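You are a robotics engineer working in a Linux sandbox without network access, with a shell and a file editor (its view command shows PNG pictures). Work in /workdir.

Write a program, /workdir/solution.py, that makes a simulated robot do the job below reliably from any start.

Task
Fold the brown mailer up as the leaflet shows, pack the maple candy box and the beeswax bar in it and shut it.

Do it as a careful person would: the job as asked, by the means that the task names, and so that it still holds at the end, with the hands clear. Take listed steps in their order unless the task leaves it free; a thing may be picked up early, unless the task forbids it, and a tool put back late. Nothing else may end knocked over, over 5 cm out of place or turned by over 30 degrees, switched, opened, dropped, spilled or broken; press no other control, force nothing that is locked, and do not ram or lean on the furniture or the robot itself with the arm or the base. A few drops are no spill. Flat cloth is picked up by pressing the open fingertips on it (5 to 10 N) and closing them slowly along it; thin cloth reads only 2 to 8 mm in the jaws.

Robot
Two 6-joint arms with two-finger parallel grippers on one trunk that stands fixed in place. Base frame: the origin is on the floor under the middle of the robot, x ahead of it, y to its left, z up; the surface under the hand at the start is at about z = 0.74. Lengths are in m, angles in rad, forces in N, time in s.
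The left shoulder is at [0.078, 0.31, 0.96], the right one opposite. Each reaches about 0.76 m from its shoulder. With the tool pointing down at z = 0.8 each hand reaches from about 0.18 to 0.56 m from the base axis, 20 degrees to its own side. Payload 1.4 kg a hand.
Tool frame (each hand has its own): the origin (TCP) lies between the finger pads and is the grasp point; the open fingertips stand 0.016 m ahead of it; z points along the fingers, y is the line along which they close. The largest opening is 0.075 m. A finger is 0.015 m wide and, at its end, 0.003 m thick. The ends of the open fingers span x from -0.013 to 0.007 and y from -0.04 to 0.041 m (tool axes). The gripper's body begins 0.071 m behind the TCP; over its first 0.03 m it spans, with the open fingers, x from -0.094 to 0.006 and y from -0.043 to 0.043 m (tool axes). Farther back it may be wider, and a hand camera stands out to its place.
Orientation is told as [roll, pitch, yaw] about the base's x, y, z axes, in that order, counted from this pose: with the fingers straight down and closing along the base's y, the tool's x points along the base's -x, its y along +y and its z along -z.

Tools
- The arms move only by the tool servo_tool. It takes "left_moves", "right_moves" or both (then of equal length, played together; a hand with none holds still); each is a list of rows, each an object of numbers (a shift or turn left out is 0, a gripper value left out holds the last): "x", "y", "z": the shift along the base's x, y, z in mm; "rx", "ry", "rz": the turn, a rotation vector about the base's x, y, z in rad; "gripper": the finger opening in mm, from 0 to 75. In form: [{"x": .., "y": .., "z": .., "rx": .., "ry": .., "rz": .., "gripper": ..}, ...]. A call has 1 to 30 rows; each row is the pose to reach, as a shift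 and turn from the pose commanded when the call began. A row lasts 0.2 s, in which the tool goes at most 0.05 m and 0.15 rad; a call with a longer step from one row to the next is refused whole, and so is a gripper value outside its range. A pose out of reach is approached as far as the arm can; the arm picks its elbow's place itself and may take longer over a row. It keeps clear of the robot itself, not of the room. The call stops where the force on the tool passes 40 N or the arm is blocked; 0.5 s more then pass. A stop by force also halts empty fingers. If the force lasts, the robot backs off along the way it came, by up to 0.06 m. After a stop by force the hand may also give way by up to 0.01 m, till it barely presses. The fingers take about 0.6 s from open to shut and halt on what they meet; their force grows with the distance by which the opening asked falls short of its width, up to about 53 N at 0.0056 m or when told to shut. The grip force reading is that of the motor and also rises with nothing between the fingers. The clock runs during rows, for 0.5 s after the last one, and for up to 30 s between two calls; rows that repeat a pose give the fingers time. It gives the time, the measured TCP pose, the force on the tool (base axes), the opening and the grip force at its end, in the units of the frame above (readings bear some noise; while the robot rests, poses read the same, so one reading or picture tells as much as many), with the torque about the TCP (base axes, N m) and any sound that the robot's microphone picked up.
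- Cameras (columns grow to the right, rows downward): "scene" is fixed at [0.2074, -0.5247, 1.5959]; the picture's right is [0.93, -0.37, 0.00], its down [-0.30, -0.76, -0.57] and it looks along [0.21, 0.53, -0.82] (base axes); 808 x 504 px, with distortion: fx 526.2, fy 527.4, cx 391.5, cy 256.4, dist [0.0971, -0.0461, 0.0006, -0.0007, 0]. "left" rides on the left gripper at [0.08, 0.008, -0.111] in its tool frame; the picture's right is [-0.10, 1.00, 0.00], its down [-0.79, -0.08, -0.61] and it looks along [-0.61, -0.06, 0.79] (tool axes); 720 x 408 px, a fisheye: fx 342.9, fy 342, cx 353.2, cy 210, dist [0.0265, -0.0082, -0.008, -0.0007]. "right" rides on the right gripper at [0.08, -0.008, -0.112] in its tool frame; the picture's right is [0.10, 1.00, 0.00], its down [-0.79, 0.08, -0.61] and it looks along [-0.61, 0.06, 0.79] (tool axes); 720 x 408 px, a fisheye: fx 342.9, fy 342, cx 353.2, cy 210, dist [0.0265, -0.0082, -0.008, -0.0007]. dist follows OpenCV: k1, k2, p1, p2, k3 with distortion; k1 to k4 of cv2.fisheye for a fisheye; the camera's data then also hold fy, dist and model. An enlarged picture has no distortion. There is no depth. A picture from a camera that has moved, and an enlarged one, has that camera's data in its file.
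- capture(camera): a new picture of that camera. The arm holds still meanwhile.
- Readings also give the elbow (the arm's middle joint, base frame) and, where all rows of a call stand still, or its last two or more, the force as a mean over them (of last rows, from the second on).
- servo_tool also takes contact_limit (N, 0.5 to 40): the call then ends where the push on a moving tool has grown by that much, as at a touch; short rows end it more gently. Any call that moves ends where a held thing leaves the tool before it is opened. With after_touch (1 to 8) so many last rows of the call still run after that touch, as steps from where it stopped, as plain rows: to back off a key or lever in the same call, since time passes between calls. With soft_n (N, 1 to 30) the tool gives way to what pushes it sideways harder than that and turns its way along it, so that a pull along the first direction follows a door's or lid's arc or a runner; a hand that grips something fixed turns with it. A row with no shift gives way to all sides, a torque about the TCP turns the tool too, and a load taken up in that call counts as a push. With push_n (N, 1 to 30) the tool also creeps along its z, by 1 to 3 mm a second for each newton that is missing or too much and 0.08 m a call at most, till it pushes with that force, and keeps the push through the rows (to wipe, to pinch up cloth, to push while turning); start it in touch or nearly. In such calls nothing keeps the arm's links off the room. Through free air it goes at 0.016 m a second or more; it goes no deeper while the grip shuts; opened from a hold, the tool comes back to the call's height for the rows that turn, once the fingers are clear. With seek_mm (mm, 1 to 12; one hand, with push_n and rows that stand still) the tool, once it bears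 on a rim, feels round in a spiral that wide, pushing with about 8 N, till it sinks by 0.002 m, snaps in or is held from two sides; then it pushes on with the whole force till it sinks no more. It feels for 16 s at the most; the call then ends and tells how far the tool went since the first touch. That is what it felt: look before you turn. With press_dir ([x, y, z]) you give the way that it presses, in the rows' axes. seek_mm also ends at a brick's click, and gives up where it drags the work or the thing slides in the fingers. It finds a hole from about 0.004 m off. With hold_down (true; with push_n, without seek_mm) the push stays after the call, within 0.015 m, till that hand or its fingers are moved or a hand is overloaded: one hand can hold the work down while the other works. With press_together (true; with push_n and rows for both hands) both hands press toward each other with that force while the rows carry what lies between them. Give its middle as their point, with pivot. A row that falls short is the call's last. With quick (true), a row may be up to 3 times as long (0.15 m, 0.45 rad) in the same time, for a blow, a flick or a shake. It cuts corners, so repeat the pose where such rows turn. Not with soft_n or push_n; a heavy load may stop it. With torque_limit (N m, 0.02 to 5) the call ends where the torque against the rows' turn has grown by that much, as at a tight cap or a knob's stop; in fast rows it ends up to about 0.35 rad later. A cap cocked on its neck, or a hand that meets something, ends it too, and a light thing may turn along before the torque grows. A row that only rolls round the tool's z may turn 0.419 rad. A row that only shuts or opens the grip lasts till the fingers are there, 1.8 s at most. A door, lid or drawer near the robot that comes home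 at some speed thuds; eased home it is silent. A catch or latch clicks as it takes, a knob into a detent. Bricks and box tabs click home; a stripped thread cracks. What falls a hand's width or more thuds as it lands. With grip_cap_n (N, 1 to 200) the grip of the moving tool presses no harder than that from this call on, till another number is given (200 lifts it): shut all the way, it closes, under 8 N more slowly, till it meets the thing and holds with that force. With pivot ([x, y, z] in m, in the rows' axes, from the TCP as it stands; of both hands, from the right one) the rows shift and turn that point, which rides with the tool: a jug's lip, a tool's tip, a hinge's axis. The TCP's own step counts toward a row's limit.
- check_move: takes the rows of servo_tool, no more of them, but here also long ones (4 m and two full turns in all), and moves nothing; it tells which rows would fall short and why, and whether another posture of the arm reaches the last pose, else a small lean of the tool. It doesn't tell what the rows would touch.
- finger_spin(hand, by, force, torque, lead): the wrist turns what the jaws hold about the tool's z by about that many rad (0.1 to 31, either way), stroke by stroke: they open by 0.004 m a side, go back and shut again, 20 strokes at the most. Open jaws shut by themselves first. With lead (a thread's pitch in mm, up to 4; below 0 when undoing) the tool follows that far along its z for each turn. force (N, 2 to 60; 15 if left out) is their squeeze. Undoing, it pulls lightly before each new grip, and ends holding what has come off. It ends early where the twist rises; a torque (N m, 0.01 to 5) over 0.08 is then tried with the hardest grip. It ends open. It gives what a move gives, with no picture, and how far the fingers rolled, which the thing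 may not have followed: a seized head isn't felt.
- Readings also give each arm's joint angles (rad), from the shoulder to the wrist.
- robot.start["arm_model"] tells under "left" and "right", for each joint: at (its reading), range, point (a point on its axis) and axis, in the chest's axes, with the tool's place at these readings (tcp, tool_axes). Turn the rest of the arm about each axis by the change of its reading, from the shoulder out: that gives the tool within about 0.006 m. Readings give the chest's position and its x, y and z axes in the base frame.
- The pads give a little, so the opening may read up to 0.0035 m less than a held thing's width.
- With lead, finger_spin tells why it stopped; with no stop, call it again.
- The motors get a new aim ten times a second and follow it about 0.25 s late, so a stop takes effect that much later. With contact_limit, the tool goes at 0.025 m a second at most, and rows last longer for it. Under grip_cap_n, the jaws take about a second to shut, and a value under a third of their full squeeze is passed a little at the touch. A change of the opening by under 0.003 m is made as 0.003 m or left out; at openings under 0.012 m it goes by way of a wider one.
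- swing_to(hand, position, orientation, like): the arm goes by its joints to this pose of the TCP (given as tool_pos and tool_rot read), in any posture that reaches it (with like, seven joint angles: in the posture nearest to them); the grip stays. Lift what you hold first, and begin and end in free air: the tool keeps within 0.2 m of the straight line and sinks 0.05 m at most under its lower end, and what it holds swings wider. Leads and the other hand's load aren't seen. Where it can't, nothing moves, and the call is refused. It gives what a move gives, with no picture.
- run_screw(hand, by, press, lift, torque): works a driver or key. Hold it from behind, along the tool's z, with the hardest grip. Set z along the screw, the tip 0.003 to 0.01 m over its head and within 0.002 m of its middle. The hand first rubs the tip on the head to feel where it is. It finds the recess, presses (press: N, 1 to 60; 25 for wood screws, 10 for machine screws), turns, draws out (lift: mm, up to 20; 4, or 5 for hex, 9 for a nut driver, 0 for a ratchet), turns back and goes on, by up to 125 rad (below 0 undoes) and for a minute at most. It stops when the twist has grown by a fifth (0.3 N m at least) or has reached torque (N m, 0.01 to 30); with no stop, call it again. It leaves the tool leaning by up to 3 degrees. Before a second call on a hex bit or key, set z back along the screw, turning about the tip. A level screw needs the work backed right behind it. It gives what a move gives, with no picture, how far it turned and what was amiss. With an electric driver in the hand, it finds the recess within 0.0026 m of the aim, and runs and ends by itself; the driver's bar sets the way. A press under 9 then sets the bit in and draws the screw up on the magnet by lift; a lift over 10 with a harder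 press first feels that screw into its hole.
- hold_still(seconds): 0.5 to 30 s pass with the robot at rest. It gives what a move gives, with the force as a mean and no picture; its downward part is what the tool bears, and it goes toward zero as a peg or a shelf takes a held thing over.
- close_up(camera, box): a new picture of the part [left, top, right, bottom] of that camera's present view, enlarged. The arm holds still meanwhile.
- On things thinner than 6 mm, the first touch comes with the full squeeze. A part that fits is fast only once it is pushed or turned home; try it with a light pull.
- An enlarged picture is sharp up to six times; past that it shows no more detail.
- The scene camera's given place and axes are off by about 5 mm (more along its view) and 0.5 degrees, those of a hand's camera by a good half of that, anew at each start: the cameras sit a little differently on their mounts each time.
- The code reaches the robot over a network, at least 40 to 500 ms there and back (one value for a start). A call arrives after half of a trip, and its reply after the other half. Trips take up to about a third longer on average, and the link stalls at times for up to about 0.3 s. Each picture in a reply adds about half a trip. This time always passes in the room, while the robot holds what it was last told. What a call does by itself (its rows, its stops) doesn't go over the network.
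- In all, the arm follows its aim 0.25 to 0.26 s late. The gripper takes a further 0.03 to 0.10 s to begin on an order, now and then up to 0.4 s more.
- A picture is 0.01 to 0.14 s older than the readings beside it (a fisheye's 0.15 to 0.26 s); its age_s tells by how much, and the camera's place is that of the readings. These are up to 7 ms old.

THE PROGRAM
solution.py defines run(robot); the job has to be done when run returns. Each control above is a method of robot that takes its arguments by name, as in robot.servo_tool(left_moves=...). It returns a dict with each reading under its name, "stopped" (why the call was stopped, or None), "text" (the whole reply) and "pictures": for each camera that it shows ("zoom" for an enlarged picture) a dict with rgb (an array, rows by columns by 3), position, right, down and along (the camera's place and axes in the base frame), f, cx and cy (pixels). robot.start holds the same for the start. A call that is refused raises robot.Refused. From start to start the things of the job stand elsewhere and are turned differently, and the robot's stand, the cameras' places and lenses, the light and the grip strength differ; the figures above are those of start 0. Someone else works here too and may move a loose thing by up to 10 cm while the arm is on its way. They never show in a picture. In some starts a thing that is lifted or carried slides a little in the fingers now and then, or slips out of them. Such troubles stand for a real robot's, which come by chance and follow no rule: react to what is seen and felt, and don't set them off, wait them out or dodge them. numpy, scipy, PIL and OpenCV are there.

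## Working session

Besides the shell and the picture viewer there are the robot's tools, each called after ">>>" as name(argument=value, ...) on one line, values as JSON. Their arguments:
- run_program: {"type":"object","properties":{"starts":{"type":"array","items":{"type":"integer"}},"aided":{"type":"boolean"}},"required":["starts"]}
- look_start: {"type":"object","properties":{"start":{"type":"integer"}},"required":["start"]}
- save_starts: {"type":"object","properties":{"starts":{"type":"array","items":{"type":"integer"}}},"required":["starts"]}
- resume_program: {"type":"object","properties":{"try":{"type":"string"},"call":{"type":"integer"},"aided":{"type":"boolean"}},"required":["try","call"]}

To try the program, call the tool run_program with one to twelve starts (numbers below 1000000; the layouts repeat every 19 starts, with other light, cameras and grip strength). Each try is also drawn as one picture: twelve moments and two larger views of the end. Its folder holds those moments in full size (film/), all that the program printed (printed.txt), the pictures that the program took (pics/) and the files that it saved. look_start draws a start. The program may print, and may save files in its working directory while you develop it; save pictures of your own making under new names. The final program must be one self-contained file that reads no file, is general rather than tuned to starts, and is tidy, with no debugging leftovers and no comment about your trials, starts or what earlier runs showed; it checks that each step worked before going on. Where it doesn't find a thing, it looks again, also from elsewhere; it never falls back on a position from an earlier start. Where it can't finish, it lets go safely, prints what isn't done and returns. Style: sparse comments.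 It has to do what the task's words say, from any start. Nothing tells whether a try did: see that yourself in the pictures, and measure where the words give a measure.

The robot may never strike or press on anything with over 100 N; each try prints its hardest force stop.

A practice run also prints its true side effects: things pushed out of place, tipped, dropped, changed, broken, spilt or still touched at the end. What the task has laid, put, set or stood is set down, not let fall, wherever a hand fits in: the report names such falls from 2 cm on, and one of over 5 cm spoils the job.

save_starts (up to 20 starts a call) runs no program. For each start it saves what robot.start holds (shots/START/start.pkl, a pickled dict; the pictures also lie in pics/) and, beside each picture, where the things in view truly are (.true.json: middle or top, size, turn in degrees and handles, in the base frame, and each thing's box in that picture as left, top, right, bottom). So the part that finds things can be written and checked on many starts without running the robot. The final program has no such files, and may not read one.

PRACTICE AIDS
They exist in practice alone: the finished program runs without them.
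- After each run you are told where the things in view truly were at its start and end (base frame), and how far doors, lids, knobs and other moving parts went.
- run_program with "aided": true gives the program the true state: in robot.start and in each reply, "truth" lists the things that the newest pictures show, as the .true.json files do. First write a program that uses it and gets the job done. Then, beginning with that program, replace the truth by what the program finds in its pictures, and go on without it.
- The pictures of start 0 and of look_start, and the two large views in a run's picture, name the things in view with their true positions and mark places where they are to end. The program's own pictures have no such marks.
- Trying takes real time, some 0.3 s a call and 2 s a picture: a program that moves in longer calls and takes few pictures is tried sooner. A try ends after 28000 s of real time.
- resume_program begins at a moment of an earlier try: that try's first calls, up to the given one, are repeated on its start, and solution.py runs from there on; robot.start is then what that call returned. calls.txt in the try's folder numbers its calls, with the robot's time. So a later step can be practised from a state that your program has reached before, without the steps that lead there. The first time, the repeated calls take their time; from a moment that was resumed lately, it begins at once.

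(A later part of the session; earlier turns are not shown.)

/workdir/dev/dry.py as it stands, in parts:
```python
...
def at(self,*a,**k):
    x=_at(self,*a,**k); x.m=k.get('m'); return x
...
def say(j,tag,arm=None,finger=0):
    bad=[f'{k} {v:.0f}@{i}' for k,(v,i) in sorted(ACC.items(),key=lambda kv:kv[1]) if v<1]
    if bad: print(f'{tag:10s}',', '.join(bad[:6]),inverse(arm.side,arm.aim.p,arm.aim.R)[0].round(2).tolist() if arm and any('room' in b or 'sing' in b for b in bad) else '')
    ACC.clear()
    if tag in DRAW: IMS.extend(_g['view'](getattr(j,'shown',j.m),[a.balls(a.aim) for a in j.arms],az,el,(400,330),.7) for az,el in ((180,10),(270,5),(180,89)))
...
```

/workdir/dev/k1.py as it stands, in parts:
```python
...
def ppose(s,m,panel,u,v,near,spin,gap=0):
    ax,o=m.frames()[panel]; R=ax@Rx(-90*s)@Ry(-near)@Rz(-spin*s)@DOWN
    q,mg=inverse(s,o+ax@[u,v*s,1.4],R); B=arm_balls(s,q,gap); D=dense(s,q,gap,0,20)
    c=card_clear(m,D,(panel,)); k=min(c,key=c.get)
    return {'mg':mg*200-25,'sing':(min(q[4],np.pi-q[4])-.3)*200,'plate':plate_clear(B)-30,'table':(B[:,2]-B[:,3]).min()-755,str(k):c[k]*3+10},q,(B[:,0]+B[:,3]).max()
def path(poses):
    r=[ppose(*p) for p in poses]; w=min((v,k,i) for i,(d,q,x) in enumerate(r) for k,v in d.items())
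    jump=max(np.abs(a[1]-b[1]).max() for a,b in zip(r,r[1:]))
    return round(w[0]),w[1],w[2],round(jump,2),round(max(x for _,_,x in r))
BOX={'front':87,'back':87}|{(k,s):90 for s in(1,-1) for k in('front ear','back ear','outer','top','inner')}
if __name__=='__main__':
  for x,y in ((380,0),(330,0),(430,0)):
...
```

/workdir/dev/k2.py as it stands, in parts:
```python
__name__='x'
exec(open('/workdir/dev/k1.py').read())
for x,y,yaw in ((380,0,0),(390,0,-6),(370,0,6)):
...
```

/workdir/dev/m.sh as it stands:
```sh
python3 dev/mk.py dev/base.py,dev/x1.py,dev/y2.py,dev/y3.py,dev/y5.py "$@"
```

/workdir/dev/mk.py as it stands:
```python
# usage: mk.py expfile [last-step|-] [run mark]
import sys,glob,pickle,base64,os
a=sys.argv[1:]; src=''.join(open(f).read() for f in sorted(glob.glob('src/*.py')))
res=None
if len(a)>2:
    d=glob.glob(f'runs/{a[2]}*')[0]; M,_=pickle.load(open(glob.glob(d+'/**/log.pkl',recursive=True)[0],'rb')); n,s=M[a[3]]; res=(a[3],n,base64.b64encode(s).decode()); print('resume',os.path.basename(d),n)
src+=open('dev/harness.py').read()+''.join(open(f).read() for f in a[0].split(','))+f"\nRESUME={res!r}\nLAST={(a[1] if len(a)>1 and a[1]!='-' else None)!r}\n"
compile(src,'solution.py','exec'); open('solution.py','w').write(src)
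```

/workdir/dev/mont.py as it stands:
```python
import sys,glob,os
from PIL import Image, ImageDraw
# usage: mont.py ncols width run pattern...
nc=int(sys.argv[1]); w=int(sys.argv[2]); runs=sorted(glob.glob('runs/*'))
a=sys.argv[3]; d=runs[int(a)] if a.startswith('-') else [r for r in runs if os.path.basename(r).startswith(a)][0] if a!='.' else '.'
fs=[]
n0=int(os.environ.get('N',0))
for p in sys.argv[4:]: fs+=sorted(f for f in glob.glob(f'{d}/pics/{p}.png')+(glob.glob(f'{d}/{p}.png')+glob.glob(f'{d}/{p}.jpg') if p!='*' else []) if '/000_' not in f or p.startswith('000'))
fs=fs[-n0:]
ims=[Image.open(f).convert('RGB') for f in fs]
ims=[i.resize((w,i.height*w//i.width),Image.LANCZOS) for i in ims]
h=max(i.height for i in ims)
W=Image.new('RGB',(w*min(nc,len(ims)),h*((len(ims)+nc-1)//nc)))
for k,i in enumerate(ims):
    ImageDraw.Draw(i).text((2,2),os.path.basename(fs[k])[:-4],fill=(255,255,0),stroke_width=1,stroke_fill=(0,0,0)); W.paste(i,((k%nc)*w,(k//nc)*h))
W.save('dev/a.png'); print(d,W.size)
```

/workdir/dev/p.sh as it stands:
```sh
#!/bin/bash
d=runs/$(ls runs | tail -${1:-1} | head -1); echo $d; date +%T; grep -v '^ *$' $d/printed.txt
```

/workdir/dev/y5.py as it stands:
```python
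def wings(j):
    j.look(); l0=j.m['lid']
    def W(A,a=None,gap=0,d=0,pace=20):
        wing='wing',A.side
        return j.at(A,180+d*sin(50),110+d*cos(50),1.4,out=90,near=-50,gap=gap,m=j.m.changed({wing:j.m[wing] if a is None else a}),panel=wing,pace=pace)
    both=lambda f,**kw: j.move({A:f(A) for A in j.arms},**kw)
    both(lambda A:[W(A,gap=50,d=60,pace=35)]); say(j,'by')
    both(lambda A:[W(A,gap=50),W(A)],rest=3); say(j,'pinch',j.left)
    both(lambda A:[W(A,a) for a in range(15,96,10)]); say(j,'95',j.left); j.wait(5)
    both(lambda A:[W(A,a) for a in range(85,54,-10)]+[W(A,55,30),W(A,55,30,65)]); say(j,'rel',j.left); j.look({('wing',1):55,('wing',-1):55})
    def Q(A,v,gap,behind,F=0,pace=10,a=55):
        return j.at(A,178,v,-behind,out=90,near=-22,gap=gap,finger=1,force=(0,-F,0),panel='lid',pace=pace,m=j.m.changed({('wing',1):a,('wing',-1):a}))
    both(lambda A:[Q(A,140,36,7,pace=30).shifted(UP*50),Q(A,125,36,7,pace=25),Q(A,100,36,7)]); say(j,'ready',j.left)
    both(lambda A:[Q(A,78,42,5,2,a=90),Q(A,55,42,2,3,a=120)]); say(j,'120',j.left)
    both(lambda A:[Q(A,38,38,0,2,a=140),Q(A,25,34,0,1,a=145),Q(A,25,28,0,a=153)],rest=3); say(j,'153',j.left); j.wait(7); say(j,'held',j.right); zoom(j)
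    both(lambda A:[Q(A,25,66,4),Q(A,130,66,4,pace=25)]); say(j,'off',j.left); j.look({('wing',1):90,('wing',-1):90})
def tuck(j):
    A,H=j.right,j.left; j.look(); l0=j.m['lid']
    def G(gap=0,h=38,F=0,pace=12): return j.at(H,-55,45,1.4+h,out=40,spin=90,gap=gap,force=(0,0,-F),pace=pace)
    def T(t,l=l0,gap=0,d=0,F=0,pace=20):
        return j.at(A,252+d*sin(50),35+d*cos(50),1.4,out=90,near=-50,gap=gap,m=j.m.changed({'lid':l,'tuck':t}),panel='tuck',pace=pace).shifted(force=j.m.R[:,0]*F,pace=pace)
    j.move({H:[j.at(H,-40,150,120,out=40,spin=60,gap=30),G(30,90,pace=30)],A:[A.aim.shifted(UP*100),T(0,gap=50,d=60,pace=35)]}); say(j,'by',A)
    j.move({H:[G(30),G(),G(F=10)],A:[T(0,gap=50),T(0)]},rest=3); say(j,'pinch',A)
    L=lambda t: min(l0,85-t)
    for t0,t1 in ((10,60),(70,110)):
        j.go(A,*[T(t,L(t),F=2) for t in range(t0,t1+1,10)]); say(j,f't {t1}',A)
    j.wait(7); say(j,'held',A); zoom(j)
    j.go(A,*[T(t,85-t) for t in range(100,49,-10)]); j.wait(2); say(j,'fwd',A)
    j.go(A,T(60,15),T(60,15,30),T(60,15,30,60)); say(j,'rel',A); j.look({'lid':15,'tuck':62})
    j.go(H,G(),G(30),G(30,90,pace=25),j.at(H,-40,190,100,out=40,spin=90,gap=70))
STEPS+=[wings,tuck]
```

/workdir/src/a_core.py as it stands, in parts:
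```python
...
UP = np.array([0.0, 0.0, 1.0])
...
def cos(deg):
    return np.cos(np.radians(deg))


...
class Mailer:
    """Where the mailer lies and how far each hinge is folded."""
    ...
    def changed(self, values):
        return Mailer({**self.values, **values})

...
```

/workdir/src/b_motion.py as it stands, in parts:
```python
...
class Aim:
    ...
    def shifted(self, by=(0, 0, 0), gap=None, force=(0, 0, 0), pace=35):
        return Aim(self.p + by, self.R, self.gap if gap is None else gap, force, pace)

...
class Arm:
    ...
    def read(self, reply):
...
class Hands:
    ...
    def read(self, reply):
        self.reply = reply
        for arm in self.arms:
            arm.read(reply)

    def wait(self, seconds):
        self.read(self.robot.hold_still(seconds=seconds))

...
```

View /workdir/dev/a.png

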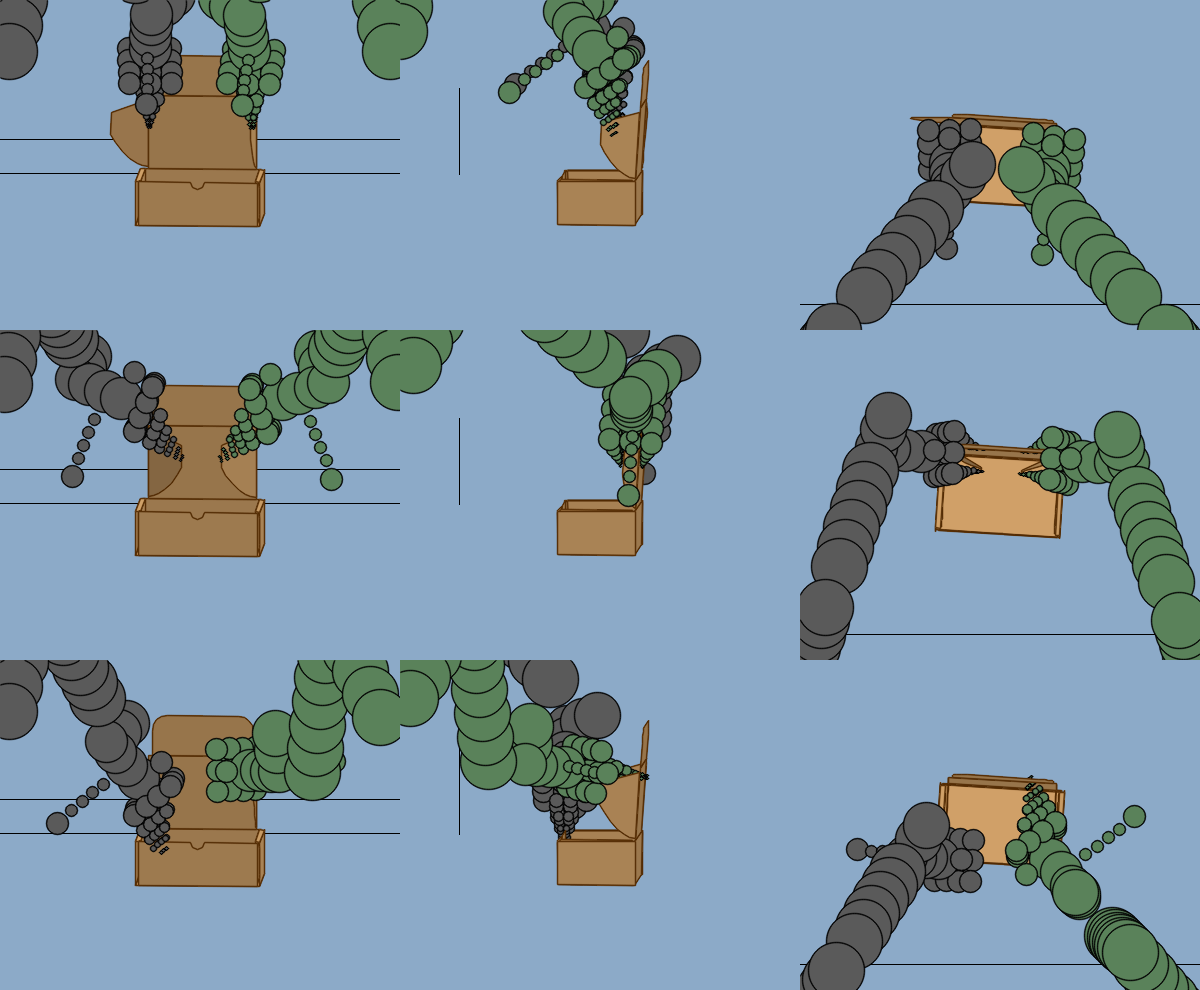

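```bash
cd /workdir && cat > dev/k3.py <<'E'
exec(open('/workdir/dev/k1.py').read().split("if __name__")[0])
for x,yaw in ((380,0),(400,0),(400,15)):
  M=Mailer(dict(x=x,y=0,yaw=yaw)|BOX|{'back':88,('wing',1):90,('wing',-1):90}); print(x,yaw)
  for t1,l1 in ((90,-20),(100,-20),(100,-30),(110,-35)):
    res=[]
    for near in range(-90,1,10):
      for v in (10,35,55):
        res.append((path([(1,M.changed({'lid':l1*t,'tuck':t1*t}),'tuck',255,v,near,0) for t in np.linspace(0,1,7)]),near,v))
    print(' tuck',t1,l1,sorted(res)[::-1][:3])
  print(' squeeze',[(near,path([(1,M.changed({('wing',1):0}),('wing',1),178,28,near,0,28)])[:2],round(min(ppose(1,M,'lid',178,28,near,0)[0][k] for k in('mg','sing','table')))) for near in (0,-10,-20)])
E
python3 dev/k3.py
```

```text
380 0
 tuck 90 -20 [((73, 'mg', 6, np.float64(0.37), 524), -40, 10), ((71, 'mg', 0, np.float64(0.4), 525), -50, 10), ((61, "('wing', 1)", 6, np.float64(0.41), 527), -50, 35)]
 tuck 100 -20 [((35, 'mg', 0, np.float64(0.51), 526), -60, 10), ((28, 'mg', 6, np.float64(0.54), 527), -60, 35), ((21, 'mg', 6, np.float64(0.55), 528), -60, 55)]
 tuck 100 -30 [((71, 'mg', 0, np.float64(0.4), 525), -50, 10), ((60, "('wing', 1)", 6, np.float64(0.37), 524), -40, 10), ((48, 'mg', 0, np.float64(0.44), 527), -60, 35)]
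 tuck 110 -35 [((52, 'mg', 6, np.float64(0.44), 525), -50, 10), ((48, 'mg', 0, np.float64(0.48), 527), -60, 35), ((37, "('wing', 1)", 6, np.float64(0.4), 524), -40, 10)]Traceback (most recent call last):
  File "/workdir/dev/k3.py", line 10, in <module>
    print(' squeeze',[(near,path([(1,M.changed({('wing',1):0}),('wing',1),178,28,near,0,28)])[:2],round(min(ppose(1,M,'lid',178,28,near,0)[0][k] for k in('mg','sing','table')))) for near in (0,-10,-20)])
                            ~~~~^^^^^^^^^^^^^^^^^^^^^^^^^^^^^^^^^^^^^^^^^^^^^^^^^^^^^^^^^^^^^
  File "<string>", line 9, in path
ValueError: max() iterable argument is empty
```

```bash
cd /workdir && python3 - <<'E'
s=open('dev/y5.py').read()
s=s.replace("range(15,96,10)","range(15,86,10)").replace("say(j,'95',j.left); j.wait(5)","say(j,'85',j.left); j.wait(7)").replace("range(85,54,-10)]+[W(A,55,30),W(A,55,30,65)]","range(75,54,-10)]+[W(A,52,30),W(A,52,30,65)]").replace(":55",":50").replace("a=55)","a=50)")
s=s.replace("near=-22,gap=gap,finger=1","near=-10,gap=gap,finger=1").replace("Q(A,140,36,7,pace=30).shifted(UP*50),Q(A,125,36,7,pace=25),Q(A,100,36,7)","Q(A,140,34,7,pace=30).shifted(UP*50),Q(A,130,34,7,pace=25),Q(A,102,34,7)").replace("Q(A,25,","Q(A,28,")
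s=s.replace("35+d*cos(50)","15+d*cos(50)").replace("min(l0,85-t)","min(l0,72-t)").replace("((10,60),(70,110))","((10,60),(65,105))").replace("T(t,85-t)","T(t,72-t)").replace("T(60,15","T(60,10").replace("'lid':15","'lid':10")
s=s.replace("G(),G(30),G(30,90,pace=25),j.at(H,-40,190","G(),G(30),G(30,75,pace=25),j.at(H,-70,190")
open('dev/y5.py','w').write(s)
E
dev/m.sh - 074 rollR; python3 dev/dry.py
```

```text
resume 074_start4 178
-- wings
pinch      l:Lw -1@1, r:Rw -1@1 
85         l:Lw -4@0, r:Rw -3@0 
rel        l:Lw -1@1, r:Rw -1@1 
ready      l:room -27@0, l:sing -18@2, r:sing -18@0, r:room -8@0 [-0.07, 0.7, 1.74, 0.71, 2.97, 1.5]
120        l:sing -17@0, r:sing -10@0, l:room 1@0 [-0.19, 0.59, 2.0, -0.05, 2.93, 0.89]
153        l:sing -11@0, r:sing -1@0, l:tuck -0@1, l:lid -0@1, r:lid -0@0, r:tuck 0@2 [-0.26, 0.61, 2.02, -0.3, 2.89, 0.67]
off        r:body/Rw -19@0, l:body/Lw -19@0, l:sing -17@1, r:sing -17@1, r:Rw -14@0, l:Lw -14@0 [0.0, 0.74, 1.68, 1.12, 2.95, 1.9]
-- tuck
by         r:sing -17@0, r:room -8@0, l:sing -4@0 [0.39, 0.52, 1.15, 1.17, 0.92, -1.0]
pinch      l:front -2@1, r:tuck -1@1 
t 60       r:tuck -4@0 
t 105      r:arms -10@4, r:tuck -7@4, r:lid -7@4, r:body/Rw -3@4 
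fwd        r:arms -6@0, r:tuck -5@0, r:lid -3@0, r:body/Rw -0@0 
end        l:body/tuck -13@2, l:body/Lw -6@2, l:front -2@0 
```

```bash
cd /workdir && python3 - <<'E'
s=open('dev/y5.py').read()
s=s.replace("near=-10,gap=gap,finger=1","near=-22,gap=gap,finger=1").replace("Q(A,38,38,0,2,a=140),Q(A,28,34,0,1,a=145),Q(A,28,28,0,a=153)","Q(A,40,36,0,2,a=140),Q(A,34,32,0,1.5,a=145),Q(A,34,26,0,1,a=153)").replace("Q(A,28,66,4),Q(A,130,66,4,pace=25)","Q(A,36,44,4,a=130),Q(A,70,68,4,a=90,pace=20),Q(A,130,68,4,pace=25,a=90)")
s=s.replace("def G(gap=0,h=38,F=0,pace=12): return j.at(H,-55,45,1.4+h,out=40,spin=90,gap=gap,force=(0,0,-F),pace=pace)","P=lambda z,F=0,pace=30,v=82: j.at(H,-28,v,z,out=55,spin=90,gap=20,force=(0,0,-F),pace=pace)")
s=s.replace("[j.at(H,-40,150,120,out=40,spin=60,gap=30),G(30,90,pace=30)]","[P(130,v=140),P(90)]").replace("[G(30),G(),G(F=10)]","[P(78),P(70,pace=5),P(70,15)]")
s=s.replace("G(),G(30),G(30,75,pace=25),j.at(H,-70,190,100,out=40,spin=90,gap=70)","P(70),P(90),j.at(H,-20,190,80,out=40,spin=90,gap=70)")
open('dev/y5.py','w').write(s)
E
dev/m.sh - 074 rollR; python3 dev/dry.py
```

```text
resume 074_start4 178
-- wings
pinch      l:Lw -1@1, r:Rw -1@1 
85         l:Lw -4@0, r:Rw -3@0 
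rel        l:Lw -1@1, r:Rw -1@1 
153        r:body/tuck -4@2, l:body/tuck -4@2, r:lid -0@0, r:tuck -0@0, l:lid -0@0, l:tuck -0@0 
off        l:Lw -5@1, r:Rw -5@1, l:body/tuck -1@0, r:body/tuck -1@0 
-- tuck
pinch      r:tuck -1@1 
t 60       r:tuck -4@0 
t 105      r:tuck -7@4, r:lid -7@4, r:body/Rw -3@4 
fwd        r:tuck -5@0, r:lid -3@0, r:body/Rw -0@0 
```

>>> resume_program(try="074_start4", call=178, aided=true)

```text
start 4: the program ran to its end; ended at 487 s after 21 calls; force stops 0; side effects: none; picture: runs/075_start4/film.png
truly, at the start (base frame, m): brown mailer middle [0.419, 0.02, 0.741], turned -72.0 degrees; maple candy box middle [0.542, 0.26, 0.749], turned -105.0 degrees; brown mailer inside top [0.423, 0.021, 0.743], turned -72.0 degrees; beeswax bar middle [0.485, -0.336, 0.748], turned 107.0 degrees; brown mailer right front ear middle [0.372, -0.109, 0.741], turned to -0.0 degrees (shut 90.0, open 0.0); brown mailer front wall middle [0.338, -0.006, 0.741], turned to 0.0 degrees (shut 90.0, open 0.0); brown mailer right outer wall middle [0.455, -0.094, 0.741], turned to -0.0 degrees (shut 90.0, open 0.0); brown mailer right wall top middle [0.466, -0.128, 0.741], turned to 0.0 degrees (shut 90.0, open 0.0); brown mailer right inner wall middle [0.476, -0.16, 0.741], turned to 0.0 degrees (shut 90.0, open 0.0); brown mailer left front ear middle [0.306, 0.098, 0.741], turned to -0.0 degrees (shut 90.0, open 0.0); brown mailer right back ear middle [0.532, -0.058, 0.741], turned to 0.0 degrees (shut 90.0, open 0.0); brown mailer back wall middle [0.5, 0.046, 0.741], turned to -0.0 degrees (shut 90.0, open 0.0); brown mailer left outer wall middle [0.382, 0.134, 0.741], turned to -0.0 degrees (shut 90.0, open 0.0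); brown mailer left inner wall middle [0.361, 0.2, 0.741], turned to 0.0 degrees (shut 90.0, open 0.0); brown mailer left wall top middle [0.372, 0.167, 0.741], turned to 0.0 degrees (shut 90.0, open 0.0); brown mailer right lid wing middle [0.611, -0.024, 0.741], turned to 0.0 degrees (shut 90.0, open 0.0)
truly, at the end (base frame, m): brown mailer middle [0.328, 0.034, 0.741], turned -93.0 degrees; maple candy box middle [0.542, 0.26, 0.749], turned -105.0 degrees; brown mailer inside top [0.332, 0.034, 0.743], turned -93.0 degrees; beeswax bar middle [0.485, -0.336, 0.748], turned 107.0 degrees; brown mailer tuck flap middle [0.352, 0.033, 0.923], turned to 57.0 degrees (shut 90.0, open 0.0); brown mailer right lid wing middle [0.357, -0.06, 0.856], turned to 48.0 degrees (shut 90.0, open 0.0); brown mailer left wall top middle [0.332, 0.119, 0.805], turned to 89.2 degrees (shut 90.0, open 0.0); brown mailer left front ear middle [0.302, 0.121, 0.772], turned to 89.5 degrees (shut 90.0, open 0.0); brown mailer left lid wing middle [0.367, 0.127, 0.856], turned to 42.5 degrees (shut 90.0, open 0.0); brown mailer left outer wall middle [0.332, 0.123, 0.773], turned to 89.6 degrees (shut 90.0, open 0.0); brown mailer left inner wall middle [0.332, 0.115, 0.774], turned to 90.2 degrees (shut 90.0, open 0.0); brown mailer right wall top middle [0.324, -0.051, 0.805], turned to 80.5 degrees (shut 90.0, open 0.0); brown mailer lid middle [0.379, 0.032, 0.857], turned to 1.7 degrees (shut 90.0, open 0.0); brown mailer right front ear middle [0.294, -0.049, 0.772], turned to 89.5 degrees (shut 90.0, open 0.0); brown mailer right inner wall middle [0.325, -0.047, 0.775], turned to 98.7 degrees (shut 90.0, open 0.0); brown mailer right outer wall middle [0.324, -0.054, 0.773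], turned to 89.6 degrees (shut 90.0, open 0.0)
truly, parts that move: brown mailer right front ear turns from 90 (shut) to 0 (open) degrees: -0 at the start, -0 to 90 on the way, 89.5 at the end; brown mailer front wall turns from 90 (shut) to 0 (open) degrees: 0 at the start, 0 to 89.4 on the way, 89.4 at the end; brown mailer right outer wall turns from 90 (shut) to 0 (open) degrees: -0 at the start, -0 to 90.4 on the way, 89.6 at the end; brown mailer right wall top turns from 90 (shut) to 0 (open) degrees: 0 at the start, 0 to 98.7 on the way, 80.5 at the end; brown mailer right inner wall turns from 90 (shut) to 0 (open) degrees: 0 at the start, 0 to 110.4 on the way, 98.7 at the end; brown mailer left front ear turns from 90 (shut) to 0 (open) degrees: -0 at the start, -0 to 89.6 on the way, 89.5 at the end; brown mailer right back ear turns from 90 (shut) to 0 (open) degrees: 0 at the start, 0 to 90 on the way, 89.5 at the end; brown mailer back wall turns from 90 (shut) to 0 (open) degrees: -0 at the start, -0 to 91.2 on the way, 91.1 at the end
```

```bash
cd /workdir && dev/p.sh | grep -v tight; N=2 python3 dev/mont.py 2 600 -1 '*'
```

```text
runs/075_start4
13:10:44
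179   424s by         | 380,6,0,-3d,t0 front=89? back=89? lid=-3 Lfe=90? Lbe=90 Lo=90 Lt=89 Li=90 Rfe=90? Rbe=90 Ro=90 Rt=80 Ri=99 Rw=11
180   427s pinch      l [ 58.  110.1 125.3] e[-0.8  0.1 -2. ] F[-0.9  0.3  0. ] g2 | 378,6,1,-3d,t1 
181   431s 85         l [ 27.3  81.2 128.1] e[ 0.7  1.3 -1.4] F[-1.7  2.2 -1. ] g2 | 379,7,2,-3d,t2 back=87? Lw=83 Rw=84
183   442s rel        l [  6.1 122.1 182.9] e[ 2.  -0.9  1.8] F[ 0.7 -1.6 -0.7] g30 | 382,7,0,-3d,t0 back=90? Lw=48 Rw=48
184   446s ready      l [ 48.5 103.5 126.1] e[-0.1  1.5  0.3] F[ 1.2 -0.5 -0.1] g33 | 379,7,0,-4d,t0 lid=-1
185   447s 120        l [ 36.6  47.5 130.7] e[-3.  -7.5  4.6] F[ 2.2  0.4 -1. ] g42 | 335,32,0,3d,t0 lid=2
186   449s 153        l [ 43.5  30.3 128.3] e[-2.  -3.7  2.5] F[-2.   0.1  0.4] g26 | 335,32,0,3d,t0 
187   457s held       r [ 44.   30.  128.9] e[-1.6 -4.   3.1] F[-1.2 -0.3  0.2] g26 | 335,32,0,3d,t0 
189   459s off        l [ 29.  132.8 125.6] e[ 0.4  2.8 -1. ] F[-1.7 -1.6  0.9] g68 | 324,32,0,3d,t0 
189   459s MARK wings | 324,32,0,3d,t0 front=90? back=90? lid=3 Lfe=90? Lbe=90 Lo=90 Lt=89 Li=90 Lw=48 Rfe=90? Rbe=90 Ro=90 Rt=80 Ri=99 Rw=48
190   462s by         r [ 39.2  45.5 247.1] e[-2.8 -8.1  2.1] F[-2.5  0.2 -0.9] g50 | 324,32,0,3d,t0 
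191   465s pinch      r [ 46.4  16.4 195.4] e[ 1.5  1.4 -3.7] F[1.  2.4 4.4] g2 | 325,33,0,3d,t0 
192   468s t 60       r [ 21.9  17.3 179.8] e[ 2.2  2.3 -2.5] F[-0.9  0.7  1.3] g2 | 325,33,0,3d,t0 lid=6 tuck=57
193   470s t 105      r [ 81.   17.6 163.3] e[0.3 2.6 1.5] F[-3.6  2.1  3.1] g2 | 325,33,0,3d,t0 back=87 lid=-25 tuck=101
194   478s held       r [ 80.9  17.1 163.4] e[0.1 2.1 1.6] F[-3.6  2.7  2.1] g2 | 325,33,1,3d,t0 
197   482s fwd        r [-11.9  18.  169.7] e[ 3.5  3.  -0.6] F[ 1.3 -1.9  0.7] g2 | 323,31,1,1d,t0 back=91 lid=19 tuck=53 Lw=44
198   485s rel        r [-36.9  50.7 197.3] e[ 0.5 -2.8  4.5] F[ 1.3 -1.  -1.5] g30 | 323,31,1,1d,t0 lid=4 tuck=57
199   487s MARK tuck  | 328,34,0,-3d,t0 front=90? back=91? lid=2 tuck=57 Lfe=90 Lbe=90 Lo=90 Lt=89 Li=90 Lw=42 Rfe=90 Rbe=90? Ro=90? Rt=80 Ri=99 Rw=48
real 118
runs/075_start4 (1200, 376)
```

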